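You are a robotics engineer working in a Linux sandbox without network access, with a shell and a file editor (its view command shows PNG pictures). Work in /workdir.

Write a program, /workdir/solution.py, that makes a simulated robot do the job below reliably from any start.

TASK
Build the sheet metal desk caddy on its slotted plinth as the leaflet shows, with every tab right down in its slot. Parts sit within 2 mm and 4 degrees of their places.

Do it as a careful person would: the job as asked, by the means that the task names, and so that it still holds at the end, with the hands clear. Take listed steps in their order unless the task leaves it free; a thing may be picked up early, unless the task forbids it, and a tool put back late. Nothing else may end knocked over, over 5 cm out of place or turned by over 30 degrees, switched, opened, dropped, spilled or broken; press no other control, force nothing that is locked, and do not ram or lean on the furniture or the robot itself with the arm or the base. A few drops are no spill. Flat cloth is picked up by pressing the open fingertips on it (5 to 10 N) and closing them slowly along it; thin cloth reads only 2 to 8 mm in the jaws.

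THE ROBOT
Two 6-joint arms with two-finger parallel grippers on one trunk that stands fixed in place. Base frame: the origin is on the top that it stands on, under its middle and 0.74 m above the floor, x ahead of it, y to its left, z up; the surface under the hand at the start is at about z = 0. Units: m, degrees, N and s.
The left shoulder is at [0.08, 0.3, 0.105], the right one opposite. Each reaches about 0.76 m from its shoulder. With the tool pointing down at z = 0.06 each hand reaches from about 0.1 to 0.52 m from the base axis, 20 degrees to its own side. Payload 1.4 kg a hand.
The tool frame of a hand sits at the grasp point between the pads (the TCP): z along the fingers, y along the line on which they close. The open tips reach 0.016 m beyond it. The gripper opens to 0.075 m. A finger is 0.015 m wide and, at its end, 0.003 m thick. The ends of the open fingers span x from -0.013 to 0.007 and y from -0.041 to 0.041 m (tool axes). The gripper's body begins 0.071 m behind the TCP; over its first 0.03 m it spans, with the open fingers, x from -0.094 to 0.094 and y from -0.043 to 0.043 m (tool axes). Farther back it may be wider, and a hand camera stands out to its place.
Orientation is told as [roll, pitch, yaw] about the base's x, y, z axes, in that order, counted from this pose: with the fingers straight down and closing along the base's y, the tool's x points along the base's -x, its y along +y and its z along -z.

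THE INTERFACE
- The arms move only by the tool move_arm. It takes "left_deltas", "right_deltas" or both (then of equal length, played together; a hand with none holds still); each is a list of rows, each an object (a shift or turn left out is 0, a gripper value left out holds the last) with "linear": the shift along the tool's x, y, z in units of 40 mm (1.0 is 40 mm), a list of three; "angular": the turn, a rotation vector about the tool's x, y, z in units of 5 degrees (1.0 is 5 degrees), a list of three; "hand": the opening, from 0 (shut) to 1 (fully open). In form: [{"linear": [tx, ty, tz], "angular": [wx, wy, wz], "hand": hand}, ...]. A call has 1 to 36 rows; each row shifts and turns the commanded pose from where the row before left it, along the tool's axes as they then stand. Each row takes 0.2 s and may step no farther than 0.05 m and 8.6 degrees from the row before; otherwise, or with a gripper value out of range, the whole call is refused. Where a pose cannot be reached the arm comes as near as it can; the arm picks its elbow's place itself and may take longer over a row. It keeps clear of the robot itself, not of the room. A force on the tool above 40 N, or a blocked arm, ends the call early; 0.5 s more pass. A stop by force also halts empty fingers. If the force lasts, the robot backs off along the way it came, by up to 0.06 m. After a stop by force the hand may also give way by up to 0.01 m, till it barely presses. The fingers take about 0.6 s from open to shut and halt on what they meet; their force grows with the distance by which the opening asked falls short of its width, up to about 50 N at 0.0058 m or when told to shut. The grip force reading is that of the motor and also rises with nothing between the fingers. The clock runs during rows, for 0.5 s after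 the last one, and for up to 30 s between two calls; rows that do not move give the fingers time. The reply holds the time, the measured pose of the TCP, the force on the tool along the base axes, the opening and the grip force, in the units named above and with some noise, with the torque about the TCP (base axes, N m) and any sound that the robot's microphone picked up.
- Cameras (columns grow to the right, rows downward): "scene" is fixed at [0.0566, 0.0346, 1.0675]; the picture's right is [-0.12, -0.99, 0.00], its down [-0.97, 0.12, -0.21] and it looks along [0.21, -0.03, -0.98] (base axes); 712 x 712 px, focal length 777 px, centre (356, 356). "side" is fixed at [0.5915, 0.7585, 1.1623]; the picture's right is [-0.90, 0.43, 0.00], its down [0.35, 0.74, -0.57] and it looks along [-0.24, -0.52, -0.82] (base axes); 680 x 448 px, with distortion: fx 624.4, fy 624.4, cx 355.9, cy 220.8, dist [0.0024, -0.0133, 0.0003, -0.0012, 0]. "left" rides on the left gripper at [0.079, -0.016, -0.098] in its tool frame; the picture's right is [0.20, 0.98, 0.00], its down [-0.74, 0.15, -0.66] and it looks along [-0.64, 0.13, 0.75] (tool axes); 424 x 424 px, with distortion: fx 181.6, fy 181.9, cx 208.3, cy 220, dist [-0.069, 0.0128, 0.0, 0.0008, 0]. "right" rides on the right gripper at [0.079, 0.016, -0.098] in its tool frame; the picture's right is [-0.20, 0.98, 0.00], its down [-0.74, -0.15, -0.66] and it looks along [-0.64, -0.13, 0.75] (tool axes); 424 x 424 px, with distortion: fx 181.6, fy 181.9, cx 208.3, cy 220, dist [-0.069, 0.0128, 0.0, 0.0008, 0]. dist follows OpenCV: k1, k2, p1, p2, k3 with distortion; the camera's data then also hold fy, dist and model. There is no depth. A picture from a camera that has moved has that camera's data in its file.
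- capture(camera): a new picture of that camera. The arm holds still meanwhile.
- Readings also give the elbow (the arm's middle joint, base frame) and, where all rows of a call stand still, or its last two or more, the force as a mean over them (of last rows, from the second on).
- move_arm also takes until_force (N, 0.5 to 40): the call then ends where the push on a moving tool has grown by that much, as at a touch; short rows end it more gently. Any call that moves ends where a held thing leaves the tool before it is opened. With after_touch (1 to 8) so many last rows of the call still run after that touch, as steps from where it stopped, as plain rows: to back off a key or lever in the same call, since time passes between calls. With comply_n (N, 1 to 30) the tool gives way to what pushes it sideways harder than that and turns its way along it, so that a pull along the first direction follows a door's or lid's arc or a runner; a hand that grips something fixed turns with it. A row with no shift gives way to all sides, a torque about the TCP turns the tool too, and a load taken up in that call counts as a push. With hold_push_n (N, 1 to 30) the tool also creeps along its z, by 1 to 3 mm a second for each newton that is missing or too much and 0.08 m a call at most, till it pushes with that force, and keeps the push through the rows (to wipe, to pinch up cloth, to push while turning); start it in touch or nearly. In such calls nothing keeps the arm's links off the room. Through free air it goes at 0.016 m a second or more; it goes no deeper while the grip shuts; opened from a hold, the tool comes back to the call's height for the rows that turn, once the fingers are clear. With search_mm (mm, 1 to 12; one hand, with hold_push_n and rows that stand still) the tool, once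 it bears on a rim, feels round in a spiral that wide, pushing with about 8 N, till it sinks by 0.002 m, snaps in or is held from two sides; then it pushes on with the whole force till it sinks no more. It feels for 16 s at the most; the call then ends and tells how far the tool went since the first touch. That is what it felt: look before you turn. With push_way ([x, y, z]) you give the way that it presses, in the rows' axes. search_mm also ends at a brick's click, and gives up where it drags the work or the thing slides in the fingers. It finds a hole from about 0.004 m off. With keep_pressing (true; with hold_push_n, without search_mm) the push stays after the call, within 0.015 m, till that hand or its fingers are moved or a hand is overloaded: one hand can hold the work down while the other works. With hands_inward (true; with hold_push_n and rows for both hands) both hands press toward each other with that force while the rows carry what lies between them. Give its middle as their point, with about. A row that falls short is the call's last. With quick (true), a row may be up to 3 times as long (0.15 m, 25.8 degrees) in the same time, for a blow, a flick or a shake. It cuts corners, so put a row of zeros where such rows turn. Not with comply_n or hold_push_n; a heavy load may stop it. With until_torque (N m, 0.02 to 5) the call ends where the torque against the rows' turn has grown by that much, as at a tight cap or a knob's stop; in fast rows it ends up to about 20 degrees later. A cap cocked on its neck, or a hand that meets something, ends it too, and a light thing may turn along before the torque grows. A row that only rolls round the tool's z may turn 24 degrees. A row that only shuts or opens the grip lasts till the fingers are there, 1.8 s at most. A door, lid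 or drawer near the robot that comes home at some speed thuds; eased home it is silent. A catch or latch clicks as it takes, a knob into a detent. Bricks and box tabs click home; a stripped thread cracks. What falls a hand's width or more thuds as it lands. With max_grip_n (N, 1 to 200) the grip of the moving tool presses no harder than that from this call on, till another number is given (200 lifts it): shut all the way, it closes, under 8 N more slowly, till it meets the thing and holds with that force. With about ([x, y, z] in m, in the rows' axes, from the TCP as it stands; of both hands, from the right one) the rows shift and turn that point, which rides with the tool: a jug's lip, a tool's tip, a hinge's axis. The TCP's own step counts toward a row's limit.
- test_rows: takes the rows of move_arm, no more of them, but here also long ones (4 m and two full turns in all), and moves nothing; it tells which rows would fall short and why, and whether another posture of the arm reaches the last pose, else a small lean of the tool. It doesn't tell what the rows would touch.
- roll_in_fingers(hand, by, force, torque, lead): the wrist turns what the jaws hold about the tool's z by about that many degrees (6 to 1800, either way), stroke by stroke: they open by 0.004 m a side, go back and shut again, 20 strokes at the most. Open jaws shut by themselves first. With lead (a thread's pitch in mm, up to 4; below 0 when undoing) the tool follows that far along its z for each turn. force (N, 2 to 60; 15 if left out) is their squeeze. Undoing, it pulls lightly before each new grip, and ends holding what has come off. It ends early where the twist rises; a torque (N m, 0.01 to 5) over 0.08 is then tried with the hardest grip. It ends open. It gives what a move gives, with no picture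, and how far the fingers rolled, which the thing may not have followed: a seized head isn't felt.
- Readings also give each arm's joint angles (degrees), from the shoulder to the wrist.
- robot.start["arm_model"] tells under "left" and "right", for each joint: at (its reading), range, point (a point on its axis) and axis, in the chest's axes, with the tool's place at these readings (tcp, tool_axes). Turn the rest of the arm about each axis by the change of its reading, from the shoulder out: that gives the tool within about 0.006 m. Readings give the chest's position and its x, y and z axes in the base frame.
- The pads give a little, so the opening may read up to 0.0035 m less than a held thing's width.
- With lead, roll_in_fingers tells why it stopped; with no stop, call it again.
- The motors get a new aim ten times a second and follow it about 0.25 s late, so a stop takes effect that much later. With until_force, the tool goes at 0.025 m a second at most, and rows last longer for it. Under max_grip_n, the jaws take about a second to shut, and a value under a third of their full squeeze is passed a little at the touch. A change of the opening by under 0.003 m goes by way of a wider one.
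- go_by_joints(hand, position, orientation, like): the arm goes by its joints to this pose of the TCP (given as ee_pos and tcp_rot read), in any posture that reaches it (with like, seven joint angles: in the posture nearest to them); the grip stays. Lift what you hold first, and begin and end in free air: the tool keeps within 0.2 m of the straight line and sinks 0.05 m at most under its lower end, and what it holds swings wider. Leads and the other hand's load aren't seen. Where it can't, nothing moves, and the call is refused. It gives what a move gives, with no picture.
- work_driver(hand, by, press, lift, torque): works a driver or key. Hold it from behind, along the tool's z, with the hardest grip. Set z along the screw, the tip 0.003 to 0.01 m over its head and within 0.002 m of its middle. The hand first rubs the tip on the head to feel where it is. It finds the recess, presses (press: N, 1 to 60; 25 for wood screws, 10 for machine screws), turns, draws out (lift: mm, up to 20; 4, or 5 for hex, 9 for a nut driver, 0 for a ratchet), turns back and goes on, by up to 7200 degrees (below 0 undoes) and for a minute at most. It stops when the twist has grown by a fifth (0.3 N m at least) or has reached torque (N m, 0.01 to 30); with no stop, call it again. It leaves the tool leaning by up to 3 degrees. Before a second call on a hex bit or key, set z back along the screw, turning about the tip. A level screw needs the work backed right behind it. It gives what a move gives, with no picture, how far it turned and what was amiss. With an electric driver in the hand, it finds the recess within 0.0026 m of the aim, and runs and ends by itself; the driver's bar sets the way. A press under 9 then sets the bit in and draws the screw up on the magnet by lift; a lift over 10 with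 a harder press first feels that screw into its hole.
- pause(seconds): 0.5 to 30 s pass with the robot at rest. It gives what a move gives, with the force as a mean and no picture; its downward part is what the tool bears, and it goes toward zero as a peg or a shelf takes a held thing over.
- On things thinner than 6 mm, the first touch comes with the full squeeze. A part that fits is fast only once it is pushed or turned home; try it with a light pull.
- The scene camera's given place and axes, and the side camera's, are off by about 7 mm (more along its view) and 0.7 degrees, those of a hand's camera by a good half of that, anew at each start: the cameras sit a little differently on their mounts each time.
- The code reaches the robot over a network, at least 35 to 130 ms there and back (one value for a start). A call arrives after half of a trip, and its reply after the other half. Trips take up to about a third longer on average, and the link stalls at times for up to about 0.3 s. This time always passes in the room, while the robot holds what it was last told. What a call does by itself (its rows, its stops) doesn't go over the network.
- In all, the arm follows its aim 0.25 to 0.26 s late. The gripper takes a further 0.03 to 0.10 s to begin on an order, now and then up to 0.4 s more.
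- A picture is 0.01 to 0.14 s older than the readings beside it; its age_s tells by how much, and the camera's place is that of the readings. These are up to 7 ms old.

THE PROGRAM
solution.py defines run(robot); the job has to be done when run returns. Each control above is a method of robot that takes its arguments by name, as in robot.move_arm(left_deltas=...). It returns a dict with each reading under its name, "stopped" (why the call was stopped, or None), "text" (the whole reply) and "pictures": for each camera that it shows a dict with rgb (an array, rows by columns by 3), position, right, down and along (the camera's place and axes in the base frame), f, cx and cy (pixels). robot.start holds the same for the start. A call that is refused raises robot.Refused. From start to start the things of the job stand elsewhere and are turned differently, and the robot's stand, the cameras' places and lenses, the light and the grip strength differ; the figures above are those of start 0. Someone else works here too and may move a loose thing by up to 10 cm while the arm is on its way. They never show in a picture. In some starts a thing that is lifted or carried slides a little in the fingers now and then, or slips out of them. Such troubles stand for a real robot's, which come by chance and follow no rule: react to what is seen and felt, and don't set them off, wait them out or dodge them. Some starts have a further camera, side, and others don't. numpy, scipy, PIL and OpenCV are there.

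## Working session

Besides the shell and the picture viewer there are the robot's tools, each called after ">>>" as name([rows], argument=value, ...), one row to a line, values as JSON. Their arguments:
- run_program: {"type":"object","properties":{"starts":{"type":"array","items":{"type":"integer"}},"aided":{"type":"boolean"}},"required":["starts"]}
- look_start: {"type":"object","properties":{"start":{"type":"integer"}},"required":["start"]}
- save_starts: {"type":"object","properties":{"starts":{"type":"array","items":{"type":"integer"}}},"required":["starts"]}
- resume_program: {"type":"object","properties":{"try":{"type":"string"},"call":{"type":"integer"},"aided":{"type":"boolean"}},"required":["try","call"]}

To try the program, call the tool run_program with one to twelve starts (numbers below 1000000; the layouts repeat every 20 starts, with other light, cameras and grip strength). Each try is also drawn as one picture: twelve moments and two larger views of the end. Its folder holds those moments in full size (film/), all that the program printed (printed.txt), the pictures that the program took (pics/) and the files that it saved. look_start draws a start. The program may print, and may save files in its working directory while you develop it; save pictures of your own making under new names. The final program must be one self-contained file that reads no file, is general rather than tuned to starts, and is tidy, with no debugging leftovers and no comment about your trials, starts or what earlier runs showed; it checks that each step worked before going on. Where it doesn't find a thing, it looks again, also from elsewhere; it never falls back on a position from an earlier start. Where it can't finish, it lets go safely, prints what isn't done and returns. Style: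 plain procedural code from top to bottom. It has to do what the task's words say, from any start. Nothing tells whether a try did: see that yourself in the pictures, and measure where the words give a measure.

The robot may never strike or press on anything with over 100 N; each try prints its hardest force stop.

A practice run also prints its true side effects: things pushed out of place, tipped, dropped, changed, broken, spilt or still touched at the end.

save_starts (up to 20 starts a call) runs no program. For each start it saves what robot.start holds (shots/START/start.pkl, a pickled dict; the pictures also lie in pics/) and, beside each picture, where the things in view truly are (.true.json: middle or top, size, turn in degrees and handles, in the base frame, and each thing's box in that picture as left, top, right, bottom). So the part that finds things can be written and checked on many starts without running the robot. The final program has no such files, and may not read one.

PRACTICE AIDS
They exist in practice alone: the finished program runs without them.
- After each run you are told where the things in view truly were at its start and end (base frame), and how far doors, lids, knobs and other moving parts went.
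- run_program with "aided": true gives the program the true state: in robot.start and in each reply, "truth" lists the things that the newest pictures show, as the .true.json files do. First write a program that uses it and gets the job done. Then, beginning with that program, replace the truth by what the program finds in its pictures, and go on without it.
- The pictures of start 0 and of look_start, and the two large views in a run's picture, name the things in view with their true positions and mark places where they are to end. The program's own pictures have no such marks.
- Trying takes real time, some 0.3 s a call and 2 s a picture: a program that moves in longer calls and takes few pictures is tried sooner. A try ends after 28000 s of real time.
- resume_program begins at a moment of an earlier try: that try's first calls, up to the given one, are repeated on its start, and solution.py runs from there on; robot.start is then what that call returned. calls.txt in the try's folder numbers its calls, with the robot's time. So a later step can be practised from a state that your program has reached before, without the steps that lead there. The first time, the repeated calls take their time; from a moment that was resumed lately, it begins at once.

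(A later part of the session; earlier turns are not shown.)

```bash
cd /workdir && cat src/e_room.py src/f_plan.py
```

```text
# ---------------------------------------------------------------- keeping clear of things

ROOMY = 30 * MM
# While a part's place is unknown it may stand anywhere, so the hands keep above this height.
TALLEST = 100 * MM


def slack(arm, q):
    """How far true joint angles (..., 6), and their readings too, are from the ends of their ranges."""
    return np.minimum(q - LOW - np.maximum(arm["offsets"], 0), HIGH - q + np.minimum(arm["offsets"], 0))


def reachable(arm, q, margin=3 * DEG):
    return (slack(arm, q) > margin).all(-1)


def leaned_out(arm, T, margin=3 * DEG):
    """Joint angles for tool poses (..., 4, 4), the tool leaning outward as far as the wrist needs it; NaN if that won't do."""
    q = np.full(T.shape[:-2] + (6,), np.nan)
    for leans in ([0], range(2, 14, 2), range(14, 50, 3)):
        wanted = T[np.isnan(q[..., 0])]
        bearing = turn(2, np.arctan2(wanted[:, 1, 3] - arm["base"][1], wanted[:, 0, 3] - arm["base"][0]))
        poses = bearing @ turn(1, -np.array(leans)[:, None] * DEG) @ np.swapaxes(bearing, 1, 2) @ wanted
        poses[..., :3, 3] = wanted[:, :3, 3]
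        tries = joints_for(arm["base"], poses)
        fine = reachable(arm, tries, margin)
        q[np.isnan(q[..., 0])] = np.where(fine.any(0)[:, None], tries[fine.argmax(0), np.arange(len(wanted))], np.nan)
    return q


def raised(T, rises):
    """Poses (..., 4, 4) at each of these heights over themselves (..., n, 4, 4)."""
    poses = np.repeat(T[..., None, :, :], len(rises), -3)
    poses[..., 2, 3] += rises
    return poses


def hand_solids(opening):
    return np.concatenate([fingers(opening), HAND_BODY])


def surroundings(job, hand, without=()):
    """What an arm has to keep clear of: balls (centre and radius), solids and the walls' places."""
    balls = [np.c_[apply(pose, MODEL[name]["cloud"]),
                   np.full(len(MODEL[name]["cloud"]), 1 * MM if name in job["placed"] or name == PLINTH else 4 * MM)]
             for name, pose in job["pose"].items() if name not in without]
    solids = list(FITTINGS)
    if PLINTH in job["pose"]:
        solids.append(apply(job["pose"][PLINTH], MODEL[PLINTH]["hull"]))
    if job["leaflet"] is not None:
        solids += list(apply(job["leaflet"], LEAFLET))
        rim = np.concatenate([np.linspace(LEAFLET[0][a], LEAFLET[0][b], 30) for a, b in ((0, 1), (1, 3), (2, 3))])
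        balls.append(np.c_[apply(job["leaflet"], rim), np.zeros(len(rim))])
    other = job["right" if hand == "left" else "left"]
    q = other["q"]
    balls.append(np.c_[arm_balls(other["base"], q)] + [0, 0, 0, 0.01])
    corners = apply(tool_at(other["base"], q), hand_solids(FULL_OPENING).reshape(-1, 3))
    balls.append(np.c_[corners, np.full(len(corners), 0.025)])
    balls.append(np.array([[0, 0, z, 0.03] for z in np.arange(0.1, 0.6, 0.025)]))
    return dict(balls=np.concatenate(balls), planes=planes_of(np.array(solids)), sides=job["sides"], floor=job["floor"])


def outside(planes, points):
    """How far points (n, 3) lie outside the nearest of these solids."""
    flat = planes.transpose(1, 0, 2).reshape(-1, 4)
    return (flat[:, :3] @ points.T + flat[:, 3:]).reshape(6, len(planes), len(points)).max(0).min(0)


def ball_gaps(poses, solids, balls):
    """For each pose, how far solids given in its frame are from the balls (p, 4) or (n, p, 4), up to ROOMY."""
    local = (balls[..., :3] - poses[:, None, :3, 3]) @ poses[:, :3, :3]
    radii = np.broadcast_to(balls[..., 3], local.shape[:2])
    beyond = np.maximum(solids.min((0, 1)) - local, local - solids.max((0, 1)))
    near = np.nonzero(np.maximum(np.maximum(beyond[..., 0], beyond[..., 1]), beyond[..., 2]) < ROOMY + radii)
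    gaps = np.full(len(poses), ROOMY)
    np.minimum.at(gaps, near[0], outside(planes_of(solids), local[near]) - radii[near])
    return gaps


def within(balls, points, distance):
    """The balls that come so near to the box around these points."""
    points = points.reshape(-1, 3)
    return balls[np.maximum(points.min(0) - balls[:, :3], balls[:, :3] - points.max(0)).max(1) < distance + balls[:, 3]]


def clearance(arm, q, opening, room, load=None):
    """The least gap to the room for each of these postures (n, 6); a load is a hull and its poses in the tool's frame."""
    T = tool_at(arm["base"], q)
    centres, radii = arm_balls(arm["base"], q)
    own = np.concatenate([centres[:, :5], np.broadcast_to(radii[:5, None] - 14 * MM, (len(q), 5, 1))], -1)
    points, sizes, gaps = [centres[:, 3:]], [radii[3:]], []
    for poses, solids in [(T, hand_solids(opening))] + ([(T @ load[1], load[0][None])] if load else []):
        points.append(apply(poses, solids.reshape(-1, 3)))
        sizes.append(np.zeros(8 * len(solids)))
        gaps += [ball_gaps(poses, solids, within(room["balls"], points[-1], ROOMY)), ball_gaps(poses, solids, own)]
    tall = within(room["balls"], centres[:, 2:], 0.06 + ROOMY)
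    links = (cdist(centres[:, 2:].reshape(-1, 3), tall[:, :3]) - tall[:, 3]).min(1, initial=1)
    points, sizes = np.concatenate(points, 1), np.concatenate(sizes)
    walls = np.min([points[..., 2] - room["floor"], 0.72 - points[..., 0], points[..., 0] + 0.25,
                    points[..., 1] - room["sides"][0], room["sides"][1] - points[..., 1],
                    outside(room["planes"], points.reshape(-1, 3)).reshape(len(q), -1)], 0)
    return np.min(gaps + [(links.reshape(len(q), -1) - radii[2:]).min(1), (walls - sizes).min(1)], 0)


def apart(A, B):
    """How far apart tool poses are, a turn counting as at a lever of 0.25 m."""
    cosine = ((A[..., :3, :3] * B[..., :3, :3]).sum((-1, -2)) - 1) / 2
    return np.maximum(norm(A[..., :3, 3] - B[..., :3, 3]), 0.25 * np.arccos(np.clip(cosine, -1, 1)))


def lengths(arm, q):
    """How far the tool goes from each posture to the next."""
    T = tool_at(arm["base"], q)
    return apart(T[1:], T[:-1])


def filled(arm, route, pace):
    """A route's postures with others between them, no farther apart than pace."""
    path = [route[0]]
    for a, b in zip(route, route[1:]):
        count = int(np.ceil(8 * lengths(arm, np.linspace(a, b, 9)).max() / pace))
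        path += list(np.linspace(a, b, max(count, 1) + 1)[1:])


def waypoints(arm, start, goal, count):
    """Postures that a route may pass: its ends, those over them, some strewn between them and some drawn back."""
    chance = np.random.default_rng(count)
    rises = np.array([0.01, 0.02, 0.035, 0.05, 0.075, 0.1, 0.13])
    climbs = [leaned_out(arm, raised(tool_at(arm["base"], q), rises)) for q in (start, goal)]
    between = start + np.clip(chance.uniform(-0.3, 1.3, (count, 2)), 0, 1)[:, [0, 0, 0, 0, 0, 1]] * (goal - start)
    T = tool_at(arm["base"], between)
    T[:, :2, 3] += chance.normal(0, 0.1, (count, 2)) * chance.random((count, 1))
    T[:, 2, 3] += 0.15 * chance.random(count) ** 2
    drawn = between[:count // 4].copy()
    drawn[:, 0] *= chance.uniform(0, 1.5, len(drawn)).clip(0, 1)
    drawn[:, 1:5] = PARK[1:5] + chance.uniform((-10, -30, -40, -20), (30, 0, 10, 20), (len(drawn), 4)) * DEG
    q = np.vstack([*climbs, leaned_out(arm, T), drawn])
    return np.vstack([start, goal, q[reachable(arm, q)]])


def find_route(arm, start, goal, opening, room, load=None):
    """Postures that lead from start to goal through free air, with a load kept low; or None."""
    if np.isnan(goal).any():
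        return None
    ends = tool_at(arm["base"], np.array([start, goal]))
    at_ends = clearance(arm, np.array([start, goal]), opening, room, load) - 1.5 * MM

    def tightness(q):
        gaps = clearance(arm, q, opening, room, load)
        away = apart(tool_at(arm["base"], q)[:, None], ends)
        least, wanted = (np.minimum((at_ends + slope * away).min(1), most)
                         for slope, most in ((0.05, 7 * MM), (0.25, ROOMY - (10 if load else 3) * MM)))
        return np.where(gaps < least, np.inf, np.maximum(wanted - gaps, 0) ** 2 / (8 * MM) ** 2)

    for count in (0, 200, 500):
        q = waypoints(arm, start, goal, count)
        tight = tightness(q)
        q, tight = q[np.isfinite(tight)], tight[np.isfinite(tight)]
        T = tool_at(arm["base"], q)
        spans, squares = cdist(*[q * [1, 1, 1, 0.6, 0.6, 0.35]] * 2), cdist(T[:, :3, 3], T[:, :3, 3]) ** 2 + 1e-9
        heights = apply(T @ load[1], load[0])[..., 2].min(1) if load else np.zeros(len(q))
        plain = 0.1 + spans * (1 + np.maximum(heights[:, None], heights) / 0.07)
        costs, checked, doubt = plain + np.maximum(tight[:, None], tight), np.zeros(spans.shape, bool), 0 * spans
        for _ in range(20 + count // 3):
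            total, before = dijkstra(costs + doubt * ~checked, indices=1, return_predecessors=True)
            if not np.isfinite(total[0]) or (count == 0 and total[0] > 1.3 * plain[0, 1] + 0.4):
                break
            route = [0]
            while route[-1] != 1:
                route.append(before[route[-1]])
            legs = [(a, b) for a, b in zip(route, route[1:]) if not checked[a, b]]
            if not legs:
                return q[route[1:]]
            for a, b in legs:
                path = filled(arm, q[[a, b]], 0.012)
                tight = tightness(path)
                checked[a, b] = checked[b, a] = True
                costs[a, b] = costs[b, a] = plain[a, b] + tight.max()
                # Other legs that pass near its worst place are likely to be as bad.
                worst = tool_at(arm["base"], np.median(path[tight == tight.max()], 0))[:3, 3]
                off = norm(T[:, :3, 3] - worst) ** 2
                share = np.clip((off[:, None] - off + squares) / (2 * squares), 0, 1)
                passing = off[:, None] + share * (off - off[:, None] - (1 - share) * squares)
                doubt += 0.4 * min(tight.max(), 1) * (np.exp(-passing / 0.035 ** 2) + 0.02 * spans ** 2)
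    return None


# ---------------------------------------------------------------- choosing grasps and places

LIFT = 20 * MM
SPARE = 8 * MM
LOOSE = 2.5 * MM
REGRASP = 3.0


@functools.cache
def grasps_of(name):
    """Ways to hold a part, across it or by a wall: the tool's poses in its frame, the widths and their awkwardness."""
    model = MODEL[name]
    w, d, h = model["size"]
    ex, ey, up = np.eye(3)
    holds = [(share * length * along, n, width, 2 * abs(share) + 1.5 * (abs(share) > 0.4))
             for n, width, along, length in ((ex, w, ey, d), (ey, d, ex, w)) if width <= 50
             for share in ((-0.47, 0.47) if model["open"] and n[1] else (-0.27, 0, 0.27))]
    pinches = []
    for a, b, n in model["walls"]:
        for share in (-0.28, -0.13, 0, 0.28) if model["open"] and n[0] else (-0.28, 0, 0.28):
            point = (a + b) / 2 + share * (b - a) - n
            holds.append((point, n, 2, 0.3 + norm(point) / 50))
            if model["open"] and n[1] and share and h <= 50:
                pinches += [(point + h / 2 * up, up, h, -n, lean, 2.5) for lean in np.arange(-60, 61, 15)]
    depth = min(12, h / 2 - 3)
    ways = [(lean, h - depth, 0) for lean in np.arange(-90, 91, 7.5)]
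    ways += [(lean, h - 0.55 * depth, 0.6) for lean in np.arange(-60, 61, 7.5)]
    ways += [(side * lean, h / 2, 0) for side in (1, -1) for lean in np.arange(45, 136, 15)]
    ways += [(180 + side * lean, 0.55 * depth, 0.6) for side in (1, -1) for lean in (7.5, 22.5, 37.5, 45, 52.5, 67.5)]
    pinches += [(point + height * up, n, width, -up, lean, cost + shallow)
                for (point, n, width, cost), (lean, height, shallow) in itertools.product(holds, ways)]
    grasps = []
    for (point, n, width, inward, lean, cost), side in itertools.product(pinches, (1, -1)):
        y = side * n
        z = inward * np.cos(lean * DEG) + np.cross(inward, y) * np.sin(lean * DEG)
        grasps.append((frame(np.c_[np.cross(y, z), y, z], (point - 7 * z) * MM), width * MM,
                       cost + (min(abs(wrap(lean, 180)), 50) / 45) ** 2))
    poses, widths, costs = map(np.array, zip(*grasps))
    own, free = np.c_[model["cloud"], np.full(len(model["cloud"]), 1 * MM)], np.ones(len(poses), bool)
    for width, gap in itertools.product(set(widths), (LOOSE + 2 * MM, SPARE)):
        free[widths == width] &= ball_gaps(poses[widths == width], hand_solids(width + 2 * gap), own) > 2 * MM
    return dict(poses=poses[free], widths=widths[free], costs=costs[free])


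def seats(job, name):
    """The poses in which a part sits in its slots."""
    return job["pose"][PLINTH] @ MODEL[name]["seat"] @ MODEL[name]["alike"]


def staging(job, name, seat):
    """The pose beside its neighbours from which a part slides in over its slots."""
    aside = job["pose"][PLINTH][:3, :2] @ DESIGN[name]["aside"] * MM
    return shift(aside[0], aside[1], LIFT + 2 * MM) @ seat


def way_out(arm, T, margin=3 * DEG):
    """Postures from a grasp back to where the fingertips are clear of the part."""
    return leaned_out(arm, T[..., None, :, :] @ [shift(z=-back * MM) for back in (0, 9, 18, 27, 36)], margin)


def strain(arm, q):
    """How near postures (..., 6) come to the ends of the joints' ranges."""
    return np.exp(-slack(arm, q) / (5 * DEG)).sum(-1) + 0.5 * q[..., 4] ** 2


def built_solids(job):
    """The face planes, in the base frame, of the plinth and the parts in it."""
    return np.concatenate([MODEL[name]["planes"] @ inv(job["pose"][name]) for name in [PLINTH] + job["placed"]])


def blindness(job, arm, name, seat, grasp, width):
    """The cost of seeing little of the plinth, or of a part's lower rim and tabs as they stand on their slots."""
    model = MODEL[name]
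    view, pose = dict(arm["lens"], pose=shift(z=TAB) @ seat @ grasp @ arm["mount"]), inv(grasp @ arm["mount"])
    hand = planes_of(apply(inv(arm["mount"]), hand_solids(width)[:7]))
    points, _, _, _, _ = visible_edges(view, model, pose, hand)
    points = points[points[:, 2] < 0.5 * MM]
    rim = (~ray_hits(inv(pose)[:3, 3], points, built_solids(job)[1:] @ shift(z=TAB) @ seat, grow=3 * MM)).sum()
    slots, _, _, _, _ = visible_edges(view, MODEL[PLINTH], inv(view["pose"]) @ job["pose"][PLINTH],
                                      np.concatenate([hand, model["planes"] @ inv(pose)]))
    print("DEV   blind", rim, len(slots)) if job.get("loud") else None
    return 9 * np.exp(-rim / 5) + 9 * np.exp(-len(slots) / (25 if job["placed"] else 35))


def access(job, hand, name, room, pose, grasps, width, seat, margin):
    """How awkward it is to take or leave a part at a pose with each of these grasps; infinite where it can't be done."""
    arm, T, costs = job[hand], pose @ grasps, np.full(len(grasps), np.inf)
    exact = joints_for(arm["base"], raised(T, np.array([0, TAB + 5 * MM if seat else 4 * MM])))
    aloft = leaned_out(arm, (staging(job, name, pose) if seat else shift(z=LIFT) @ pose) @ grasps, margin)
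    q = way_out(arm, T, margin)
    some = np.nonzero(reachable(arm, exact, margin).all(1) & np.isfinite(q).all((1, 2)) & np.isfinite(aloft).all(1))[0]
    if not len(some):
        return costs
    gaps = np.min([clearance(arm, way[some].reshape(-1, 6), opening, room).reshape(len(some), -1).min(1)
                   for way, opening in ((q, width + 2 * LOOSE), (exact, width - 1 * MM))], 0)
    loaded = clearance(arm, aloft[some], width, room, (MODEL[name]["hull"], inv(grasps[some])))
    for i, gap in zip(some, np.where(loaded > (1.5 if seat else -6) * MM, gaps, 0)):
        if gap > 1.5 * MM:
            costs[i] = (strain(arm, exact[i]).max() + np.exp(-(gap - 2 * MM) / (5 * MM))
                        + (blindness(job, arm, name, pose, grasps[i], width) if seat else 0)
                        + sum(5 * np.exp(-(apart(T[i], tried) / 0.07) ** 2) for tried in job["failed"][name]))
    return costs


def rough_access(job, poses, grasps):
    """Like access, but by reach and the table alone, for each pose, hand and grasp."""
    costs = np.full((len(poses), 2, len(grasps["poses"])), np.inf, np.float32)
    for width in set(grasps["widths"]):
        some = np.nonzero(grasps["widths"] == width)[0]
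        corners = apply(grasps["poses"][some], hand_solids(width + 2 * LOOSE).reshape(-1, 3))
        for level in np.unique(poses[:, 2].round(5), axis=0):
            s = np.nonzero((poses[:, 2].round(5) == level).all(1))[0]
            g = some[(corners @ level[:3]).min(1) + level[3] > 1.5 * MM]
            for h, hand in enumerate(HANDS):
                q = joints_for(job[hand]["base"], poses[s, None] @ grasps["poses"][g])
                costs[s[:, None], h, g] = np.where(reachable(job[hand], q, 1 * DEG), strain(job[hand], q), np.inf)
    return costs


def free_spots(job, name, rests):
    """Poses, for each of these ways to lie, in which the part could be put down on the bare table, and their costs."""
    model, room = MODEL[name], surroundings(job, "left", [name])
    places = np.array(list(itertools.product(np.arange(0.08, 0.5, 0.015), np.arange(-0.45, 0.46, 0.015), [0.0])))
    low = room["balls"][room["balls"][:, 2] < 0.11]
    gaps = np.minimum(cdist(places[:, :2], low[:, :2]).min(1), outside(room["planes"], places + [0, 0, 5 * MM]))
    reach = cdist(places[:, :2], np.array(list(SHOULDER.values()))[:, :2])
    spots, costs = [], []
    for rest in rests:
        spare = gaps - norm(apply(rest, model["hull"])[:, :2]).max()
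        merit = np.where((spare > 0.015) & (reach.min(1) > 0.17), np.minimum(spare, 0.06) - 0.1 * np.abs(places[:, 1]), -1)
        yaws = np.arange(0, 360 / (model["turns"] if tilt_of(rest) < 10 * DEG else 1), 22.5) * DEG
        for _ in range(24):
            best = merit.argmax()
            if merit[best] > -1:
                spots += list(shift(*places[best]) @ turn(2, yaws) @ rest)
                costs += [np.exp(-spare[best] / 0.03) + (tilt_of(rest) > 10 * DEG)] * len(yaws)
                merit[norm(places - places[best]) < 0.055 + 0.12 * abs(places[best, 1])] = -1
    return np.array(spots).reshape(-1, 4, 4), REGRASP + np.array(costs)


def plan_part(job, name):
    """The next step toward a part's seat, by way of the table where no one grasp takes it there.

    Gives the hand, the grasp, its width, where the part goes and whether that is its seat; or None.
    """
    model, grasps, held = MODEL[name], grasps_of(name), job["held"]
    if held:
        grasps = {key: np.r_[grasps[key], [value]] for key, value in
                  (("poses", held["grasp"]), ("widths", held["width"]), ("costs", 0.0))}
    rooms = [surroundings(job, hand, [name]) for hand in HANDS]
    goals, last = seats(job, name), len(grasps["poses"]) - 1
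    poses, fees = np.r_[[goals[0] if held else job["pose"][name]], goals], np.r_[np.inf, np.zeros(len(goals))]
    reach = rough_access(job, poses, grasps)
    checked, best = np.isinf(reach), (np.inf, None)
    for rests, good_enough in (([], 6), (model["rests"][:1], 14), (model["rests"][1:], np.inf)):
        spots, crowding = free_spots(job, name, rests)
        more = rough_access(job, spots, grasps) + 0.7
        poses, fees, reach, checked = np.r_[poses, spots], np.r_[fees, crowding], np.r_[reach, more], np.r_[checked, np.isinf(more)]
        for _ in range(300):
            way, cost = cheapest_way(reach, fees, grasps["costs"], (HANDS.index(held["hand"]), last) if held else None)
            doubtful = [(s, h, g) for s, h, g in way if not checked[s, h, g]]
            if not doubtful:
                best = min(best, (cost, way), key=lambda choice: choice[0])
                break
            for s, h, g in doubtful:
                alike = np.nonzero(~checked[s, h] & (grasps["widths"] == grasps["widths"][g]))[0]
                alike = alike[np.argsort(apart(grasps["poses"][alike], grasps["poses"][g]))[:1 if held and g == last else 40]]
                reach[s, h, alike] = access(job, HANDS[h], name, rooms[h], poses[s], grasps["poses"][alike], grasps["widths"][g],
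                                            fees[s] == 0, (1 if held and g == last else 3) * DEG)
                checked[s, h, alike] = True
        print("DEV stage", len(poses), _, best[0])
        if best[0] < good_enough:
            break
    if not best[1]:
        return None
    s, h, g = best[1][0 if held else 1]
    return dict(hand=HANDS[h], grasp=grasps["poses"][g], width=grasps["widths"][g], pose=poses[s], seat=fees[s] == 0, cost=best[0])


def cheapest_way(reach, fees, grasp_costs, holding):
    """The (pose, hand, grasp) of each taking and leaving between pose 0, or a hold, and a pose without a fee; and the cost."""
    onward, carrying = np.where(fees == 0, 0, np.inf), []
    for _ in range(4):
        some = np.nonzero(np.isfinite(onward))[0]
        totals = reach[some] + onward[some, None, None].astype(np.float32)
        carrying.append((totals.min(0), some, totals))
        onward = np.where(fees == 0, 0, fees + (reach + (carrying[-1][0] + grasp_costs).astype(np.float32)).min((1, 2)))
    way, s, total = [], 0, None
    for to_go, some, totals in carrying[::-1]:
        if not way and holding:
            (h, g), total = holding, to_go[holding]
        else:
            costs = reach[s] + to_go + grasp_costs
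            h, g = np.unravel_index(costs.argmin(), costs.shape)
            total = total or costs[h, g]
            way.append((s, h, g))
        s = some[totals[:, h, g].argmin()]
        way.append((s, h, g))
        if fees[s] == 0:
            break
    return (way, total) if np.isfinite(total) else ([], np.inf)
```

```bash
cd /workdir && cat src/g_move.py
```

```text
# ---------------------------------------------------------------- moving

EMPTY = 0.45 * MM


class Setback(Exception):
    """A step didn't work, but may with another try."""


class Stuck(Exception):
    """The job can't go on."""


def take_readings(job, reply):
    for hand in HANDS:
        arm = job[hand]
        arm["q"] = joints_for(arm["base"], read_tool(reply, hand)) + arm["offsets"]
        arm["opening"] = reply[hand + "_grip_width"]
        arm["force"] = np.array(reply[hand + "_ft_force"])
    job["reply"] = reply
    return reply["stopped"]


def tool_of(arm):
    return tool_at(arm["base"], arm["q"])


def held_by(job, hand):
    return job["held"] if job["held"] and job["held"]["hand"] == hand else None


def send(job, hand, rows, **options):
    """Plays rows and watches the hand's load; gives why they were stopped, or None."""
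    stopped = None
    for start in range(0, len(rows), 36):
        stopped = take_readings(job, job["robot"].move_arm(**{hand + "_deltas": rows[start:start + 36]}, **options))
        if stopped:
            print("DEV stopped", stopped)
            take_readings(job, job["robot"].pause(seconds=0.5))
            break
    held = held_by(job, hand)
    if held and job[hand]["opening"] < max(EMPTY, held["width"] - 8 * MM):
        print("DEV slipped at", tool_of(job[hand])[:3, 3], job["reply"]["clock"])
        job["held"] = None
        job["upset"].add(held["name"])
        rise(job, hand, 0.04)
        raise Setback("it slipped out of the fingers")
    return stopped


def play(job, hand, route, pace=0.03, opening=None, **options):
    """Moves an arm through these postures, slowly near each of them; gives why it stopped short, or None."""
    if np.isnan(route).any():
        return "out of reach"
    arm = job[hand]
    path = [arm["q"]]
    for goal in route:
        start, marks = path[-1], [1e-9]
        length = 8 * lengths(arm, np.linspace(start, goal, 9)).max()
        while len(marks) == 1 or marks[-1] < length:
            marks.append(marks[-1] + min(pace, 0.012 + 0.4 * min(marks[-1], length - marks[-1])))
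        path += [start + (goal - start) * mark / marks[-1] for mark in marks[1:]]
    poses = tool_at(arm["base"], np.array(path) - arm["offsets"])
    steps = [untwist(inv(a) @ b) for a, b in zip(poses, poses[1:])]
    rows = [{"linear": (step[:3] / 0.04).tolist(), "angular": (step[3:] / (5 * DEG)).tolist()} for step in steps]
    if opening is not None:
        rows[0]["hand"] = float(min(opening / FULL_OPENING, 1))
    return send(job, hand, rows, **options)


def rise(job, hand, step, **options):
    """Moves a hand straight up, or down, if its arm can."""
    return play(job, hand, [leaned_out(job[hand], shift(z=step) @ tool_of(job[hand]), -1 * DEG)], **options)


def set_jaws(job, hand, opening):
    send(job, hand, [{"hand": float(min(opening / FULL_OPENING, 1))}, {}, {}])


def short_of(arm, q):
    """How far an arm's tool is from where it would be in this posture."""
    return apart(tool_of(arm), tool_at(arm["base"], q))


def travel(job, hand, goal, opening=None):
    """Takes an arm through free air to a posture; tells whether it got there."""
    arm, held = job[hand], held_by(job, hand)
    load = held and (MODEL[held["name"]]["hull"], inv(held["grasp"]))
    route = find_route(arm, arm["q"], goal, max(arm["opening"], opening or 0), surroundings(job, hand), load)
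    if route is None:
        print("DEV no route", hand, np.degrees(goal).round())
        return False
    stopped = play(job, hand, route, opening=opening)
    print("DEV travel", hand, len(route), dev(untwist(inv(tool_at(arm["base"], goal)) @ tool_of(arm))))
    return not stopped and short_of(arm, goal) < 0.02


def park(job, hand):
    """Draws an arm back out of the scene camera's way; tells whether it got there."""
    goal = PARK + [(22 if hand == "left" else -15) * DEG, 0, 0, 0, 0, 0]
    return np.abs(job[hand]["q"] - goal).max() < 10 * DEG or travel(job, hand, goal)


def park_both(job):
    for hand in HANDS:
        park(job, hand)


def other_hand(hand):
    return HANDS[1 - HANDS.index(hand)]


# ---------------------------------------------------------------- looking

def look(job, camera):
    """A new picture, with its camera's true pose, the solids in front of it and the pixels to disregard."""
    view = make_view(job["robot"].capture(camera=camera)["pictures"][camera])
    if camera in HANDS:
        arm = job[camera]
        view["joints"] = joints_for(arm["base"], view["pose"] @ inv(arm["nominal"]))
        view["pose"] = tool_at(arm["base"], view["joints"] + arm["offsets"]) @ arm["mount"]
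    else:
        view["pose"] = job["scene fix"] @ view["pose"]
    return with_robot(job, view, camera)


def with_robot(job, view, camera):
    solids, balls = [*FITTINGS], []
    for hand in HANDS:
        arm = job[hand]
        if hand == camera:
            solids += list(apply(view["pose"] @ inv(arm["mount"]), hand_solids(arm["opening"])[:7]))
        else:
            solids += list(apply(tool_of(arm), hand_solids(arm["opening"])))
            balls += list(np.c_[arm_balls(arm["base"], arm["q"])])
    return dict(view, camera=camera, robot=shade(view, solids, balls),
                screens=planes_of(apply(inv(view["pose"]), np.array(solids[len(FITTINGS):]))))


def hidden_from(job, view):
    """The pixels in which no part is to be looked for."""
    return view["robot"] | shade(view, [] if job["leaflet"] is None else apply(job["leaflet"], LEAFLET))


def paint_for(job, view, name):
    """The maps of a part's paint; where the plinth glares so that it passes for the pale paint, it is left out."""
    hue, hidden = MODEL[name]["hue"], hidden_from(job, view)
    maps, plinth = paint_seen(view, hue, hidden), shade(view, [apply(job["pose"][PLINTH], MODEL[PLINTH]["hull"])])
    if hue is None and maps[0][plinth].sum() > 0.3 * maps[1][plinth].sum():
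        return paint_seen(view, hue, hidden | plinth)
    return maps


def in_clear_view(view, hidden, points):
    """Which of these points show well enough for a part to be recognised there."""
    eye = view["pose"][:3, 3]
    seen = apply(inv(view["pose"]), points)
    pixels = project(view, seen)
    columns, rows = np.clip(pixels.round().astype(int), 0, np.array(hidden.shape[::-1]) - 1).T
    return (in_picture(view, pixels, 8) & ~hidden[rows, columns] & (seen[:, 2] > 0.02)
            & (eye[2] > 0.55 * norm(points - eye)))


def lookouts(job, hand):
    """Postures high over the table that are free now, and the hand camera's poses in them."""
    arm, chance = job[hand], np.random.default_rng(0)
    bearing, radius, height, lean, roll = chance.uniform((-2, 0.12, 0.14, -0.5, -1.9), (2, 0.44, 0.2, 0.15, 1.9), (900, 5)).T
    T = turn(2, bearing) @ turn(1, lean) @ turn(0, chance.normal(0, 0.2, 900)) @ turn(2, roll) @ FINGERS_DOWN
    T[:, :3, 3] = np.c_[arm["base"][0] + radius * np.cos(bearing), arm["base"][1] + radius * np.sin(bearing), height]
    q = joints_for(arm["base"], T)
    q = q[reachable(arm, q, 6 * DEG)]
    q = q[clearance(arm, q, FULL_OPENING, dict(surroundings(job, hand), floor=TALLEST)) > 0.022]
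    return q, tool_at(arm["base"], q) @ arm["mount"]


def in_sight(job, cameras, points):
    """For each hand camera's pose, which points neither the fingers nor the built parts would hide."""
    x, y, z = np.moveaxis(apply(inv(cameras), points), -1, 0)
    solids = built_solids(job)[1:] if job["placed"] else NO_SOLIDS
    hidden = np.array([ray_hits(eye, points, solids, end=0.9) for eye in cameras[:, :3, 3]], bool).reshape(z.shape)
    return ((np.abs(x) < 0.9 * z) & (y > -0.95 * z) & (y < -0.1 * z) & ~hidden
            & (cameras[:, 2:3, 3] > 0.58 * np.sqrt(x * x + y * y + z * z)))


def next_view(job, hands, merit, visited):
    """A picture from the lookout of most merit that isn't among the visited ones; None if no hand gets to one."""
    choices = []
    for hand in hands:
        if not held_by(job, hand):
            q, cameras = lookouts(job, hand)
            choices += zip(merit(q, cameras), itertools.repeat(hand), q, cameras)
    choices = [choice for choice in choices if all(norm(choice[2] - q) > 1e-6 for q, _ in visited)]
    for _, hand, q, camera in sorted(choices, key=lambda choice: -choice[0])[:6]:
        visited.append((q, camera))
        if park(job, other_hand(hand)) and travel(job, hand, q, FULL_OPENING):
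            return look(job, hand)
    return None


def close_views(job, points, count, hands=HANDS):
    """Up to so many pictures of these points from near by, each from another side and in another posture."""
    middle, visited = points.mean(0), []

    def merit(q, cameras):
        sights = cameras[:, :3, 3] - middle
        novelty = [np.minimum(norm(q - old), 1.8) + 1.5 * np.minimum(norm(unit(sights) - unit(camera[:3, 3] - middle)), 0.6)
                   for old, camera in visited]
        return 4 * in_sight(job, cameras, points).mean(1) - 8 * norm(sights) + np.min(novelty or [0], 0)

    for _ in range(count):
        view = next_view(job, hands, merit, visited)
        if view is None:
            return
        yield view


def look_around(job):
    """Pictures of the table, the scene camera's and the hands' by turns, the least seen places first."""
    places = np.array(list(itertools.product(np.arange(-0.03, 0.62, 0.03), np.arange(-0.63, 0.64, 0.03), [0.03])))
    interest, visited = np.ones(len(places)), []
    for count in range(20):
        view = count % 2 and next_view(job, HANDS, lambda _, cameras: in_sight(job, cameras, places) @ interest, visited)
        view = view or look(job, "scene")
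        yield view
        hidden = cv2.dilate(hidden_from(job, view).astype(np.uint8), np.ones((15, 15))) > 0
        interest *= np.where(in_clear_view(view, hidden, places), 0.15, 1)
        if job["leaflet"] is not None:
            interest *= outside(planes_of(apply(job["leaflet"], LEAFLET)), places * [1, 1, 0.2]) > 0


# ---------------------------------------------------------------- knowing where things are

def settled(name, pose, eye):
    """A thing's pose as seen from eye, set level if it stands, and moved along the sight onto the table if that is near."""
    if name == PLINTH or stands(pose):
        pose = shift(*pose[:3, 3]) @ turn(2, yaw_of(pose))
    lowest, sight = apply(pose, MODEL[name]["blocks"].reshape(-1, 3))[:, 2].min(), pose[:3, 3] - eye
    return shift(*(-lowest * sight / sight[2])) @ pose if name == PLINTH or lowest < 6 * MM else pose


def loose_parts(job):
    return [name for name in DESIGN if name not in job["placed"] and not (job["held"] and job["held"]["name"] == name)]


def missing_parts(job):
    return [name for name in loose_parts(job) if name not in job["pose"]]


def record(job, name, pose):
    """Notes a loose part's pose, and that the room reaches at least so far."""
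    job["pose"][name] = pose
    job["sides"] = min(job["sides"][0], pose[1, 3] - 0.12), max(job["sides"][1], pose[1, 3] + 0.14)


def note_parts(job, view, names):
    """Brings the places of these loose parts up to date; gives the poses of those that show."""
    seen, from_afar = {}, view["camera"] == "scene"
    for name in names:
        model, maps, old = MODEL[name], paint_for(job, view, name), job["pose"].get(name)
        fit = old is not None and fit_part(view, model, maps, old)
        unmoved = fit and norm((view["pose"] @ fit["pose"] - old)[:3, 3]) < 0.025
        if not unmoved and name not in job["upset"]:
            fit = find_standing(view, model, maps) or fit
        print("DEV note", name, view["camera"], "old" if unmoved else "new", fit and "%.2f %.2f" % (fit["score"], fit["share"]), fit and (view["pose"] @ fit["pose"])[:3, 3].round(4))
        if fit:
            seen[name] = view["pose"] @ fit["pose"]
            if not (unmoved and from_afar):
                record(job, name, settled(name, seen[name], view["pose"][:3, 3]))
        elif from_afar and old is not None and in_clear_view(view, maps[1] == 0, apply(old, model["cloud"])).mean() > 0.8:
            del job["pose"][name]
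    return seen


def inspect(job, view, name, spot):
    """Looks from several sides at a patch of a part's paint, where it may stand or lie."""
    print("DEV inspect", name, spot.round(3))
    views = [view]
    for view in close_views(job, spot + block(-40, 40, -40, 40, -15, 30), 4):
        views.append(view)
        if note_parts(job, view, [name]):
            return
        pose = find_lying(views, MODEL[name], [paint_for(job, v, name) for v in views], spot) if len(views) > 2 else None
        if pose is not None:
            record(job, name, settled(name, pose, pose[:3, 3] + [0, 0, 1]))
            print("DEV lies", job["pose"][name][:3, 3].round(4), job["pose"][name][2, :3].round(2), apply(job["pose"][name], MODEL[name]["middle"]).round(4))
            break
    job["upset"].discard(name)


def assembly_of(job):
    return [(MODEL[PLINTH], SAME)] + [(MODEL[name], inv(job["pose"][PLINTH]) @ job["pose"][name]) for name in job["placed"]]


def move_assembly(job, view, fit):
    """Puts the plinth, with the parts that are in it, where a fit has it."""
    plinth = settled(PLINTH, view["pose"] @ fit["pose"], view["pose"][:3, 3])
    for name in job["placed"]:
        job["pose"][name] = plinth @ inv(job["pose"][PLINTH]) @ job["pose"][name]
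    job["pose"][PLINTH] = plinth


def find_assembly(job, view):
    """The plinth's fit, wherever it stands in a picture, by its slots and the parts in it; or None."""
    members = assembly_of(job)
    fits = [fit_body(view, members, guess, spread(10, 3), view["screens"], (2, 1.5, 1.2)) for guess in plinth_guesses(view)]
    for name, (model, place) in zip(job["placed"][:4], members[1:]):
        part = find_standing(view, model, paint_for(job, view, name), PLINTH_TOP)
        fits += [fit_body(view, members, part["pose"] @ alike @ inv(place), spread(10, 3), view["screens"])
                 for alike in (model["alike"] if part else [])]
    print("DEV assembly", [(fit["count"], round(float(fit["share"]), 2)) for fit in fits])
    fits = [fit for fit in fits if fit["count"] >= 70 and (fit["share"] > 0.7 or not job["placed"])
            and tilt_of(view["pose"] @ fit["pose"]) < 15 * DEG]
    return max(fits, key=lambda fit: fit["count"], default=None)


def locate_plinth(job):
    """Searches for the plinth, and for the leaflet too while that is unknown."""
    for view in look_around(job):
        if job["leaflet"] is None:
            job["leaflet"] = find_leaflet(view, view["robot"])
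        fit = find_assembly(job, view)
        if fit:
            job["upset"].discard(PLINTH)
            return move_assembly(job, view, fit)
    raise Stuck("the plinth is nowhere to be seen")


def locate_parts(job):
    """Looks where the loose parts are now, and searches for any whose place is unknown."""
    for name in job["upset"].intersection(loose_parts(job)):
        job["pose"].pop(name, None)
    tried = {name: [] for name in DESIGN}
    for view in look_around(job):
        note_parts(job, view, loose_parts(job) if view["camera"] == "scene" else missing_parts(job))
        for name in missing_parts(job):
            for spot in paint_spots(view, paint_for(job, view, name)[0], 0.025)[:2]:
                if name not in job["pose"] and all(norm(spot - old) > 0.04 for old in tried[name]):
                    tried[name].append(spot)
                    inspect(job, view, name, spot)
        if not missing_parts(job):
            break


def take_stock(job):
    """Draws the arms back and brings the places of the things up to date."""
    park_both(job)
    job["floor"] = TALLEST
    try:
        if PLINTH in job["upset"]:
            locate_plinth(job)
        locate_parts(job)
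        park_both(job)
    finally:
        job["floor"] = 0.0


def calibrate(job):
    """Finds how far the joints truly stand from their readings, from views of the plinth."""
    sightings = []
    for hand in HANDS:
        for view in close_views(job, apply(job["pose"][PLINTH], MODEL[PLINTH]["hull"][1::2] * 0.8), 7, [hand]):
            fit = find_assembly(job, view)
            print("DEV calib", hand, np.degrees(view["joints"]).round(), fit and fit["count"])
            if fit and fit["count"] > 100:
                sightings.append((hand, view["joints"], fit["pose"]))
            if sum(sighting[0] == hand for sighting in sightings) == 3:
                break
        park(job, hand)
    if not sightings:
        raise Stuck("the hand cameras don't see the plinth")

    def misses(v):
        plinth = shift(v[12], v[13], PLINTH_TOP) @ turn(2, v[14])
        rows = [v[:12] / np.tile([1.5, 0.6, 0.6, 2.5, 1.5, 3.5], 2) / DEG / 2]
        for hand, q, seen in sightings:
            camera = tool_at(job[hand]["base"], q + v[:12].reshape(2, 6)[HANDS.index(hand)]) @ job[hand]["mount"]
            rows.append(untwist(inv(plinth) @ camera @ seen) / np.repeat([1.5 * MM, 0.4 * DEG], 3) / 2)
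        return np.concatenate(rows)

    v = np.r_[np.zeros(12), job["pose"][PLINTH][:2, 3], yaw_of(job["pose"][PLINTH])]
    for loss in ("soft_l1", "cauchy"):
        v = least_squares(misses, v, loss=loss, x_scale=0.01).x
    print("DEV offsets", np.degrees(v[:12]).round(1), v[12:14].round(4), np.degrees(v[14]).round(1), "worst", np.abs(misses(v)[12:]).reshape(-1, 6).max(1).round(1))
    for hand, offsets in zip(HANDS, v[:12].reshape(2, 6)):
        job[hand]["offsets"] = offsets
    take_readings(job, job["reply"])
    job["pose"][PLINTH] = shift(v[12], v[13], PLINTH_TOP) @ turn(2, v[14])


def set_out(robot):
    """The job's state, as far as the start tells it; upset holds the things that may have been knocked about."""
    job = {"robot": robot, "pose": {}, "placed": [], "held": None, "failed": {name: [] for name in DESIGN},
           "upset": set(), "leaflet": None, "sides": (-0.5, 0.52), "floor": TALLEST, "scene fix": SAME}
    for hand in HANDS:
        view = make_view(robot.start["pictures"][hand])
        nominal = inv(read_tool(robot.start, hand)) @ view["pose"]
        mount, share = find_mount(view, nominal, robot.start[hand + "_grip_width"])
        job[hand] = dict(base=SHOULDER[hand], offsets=np.zeros(6), lens=view, nominal=nominal,
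                         mount=mount if share > 0.5 else nominal)
    take_readings(job, robot.start)
    return job


def survey(job):
    """Raises the arms, finds the leaflet and the plinth, and brings arms and cameras into one frame."""
    view = with_robot(job, make_view(job["robot"].start["pictures"]["scene"]), "scene")
    job["leaflet"] = find_leaflet(view, view["robot"])
    for hand in HANDS:
        play(job, hand, [leaned_out(job[hand], shift(-0.06, 0, 0.035) @ tool_of(job[hand]))])
        park(job, hand)
    locate_plinth(job)
    calibrate(job)
    view = look(job, "scene")
    fit = find_assembly(job, view)
    if fit:
        seen, plinth = view["pose"] @ fit["pose"], job["pose"][PLINTH]
        job["scene fix"] = shift(*plinth[:3, 3]) @ turn(2, yaw_of(plinth) - yaw_of(seen)) @ shift(*-seen[:3, 3])
        view = with_robot(job, dict(view, pose=job["scene fix"] @ view["pose"]), "scene")
        leaflet = find_leaflet(view, view["robot"])
        job["leaflet"] = job["leaflet"] if leaflet is None else leaflet
```

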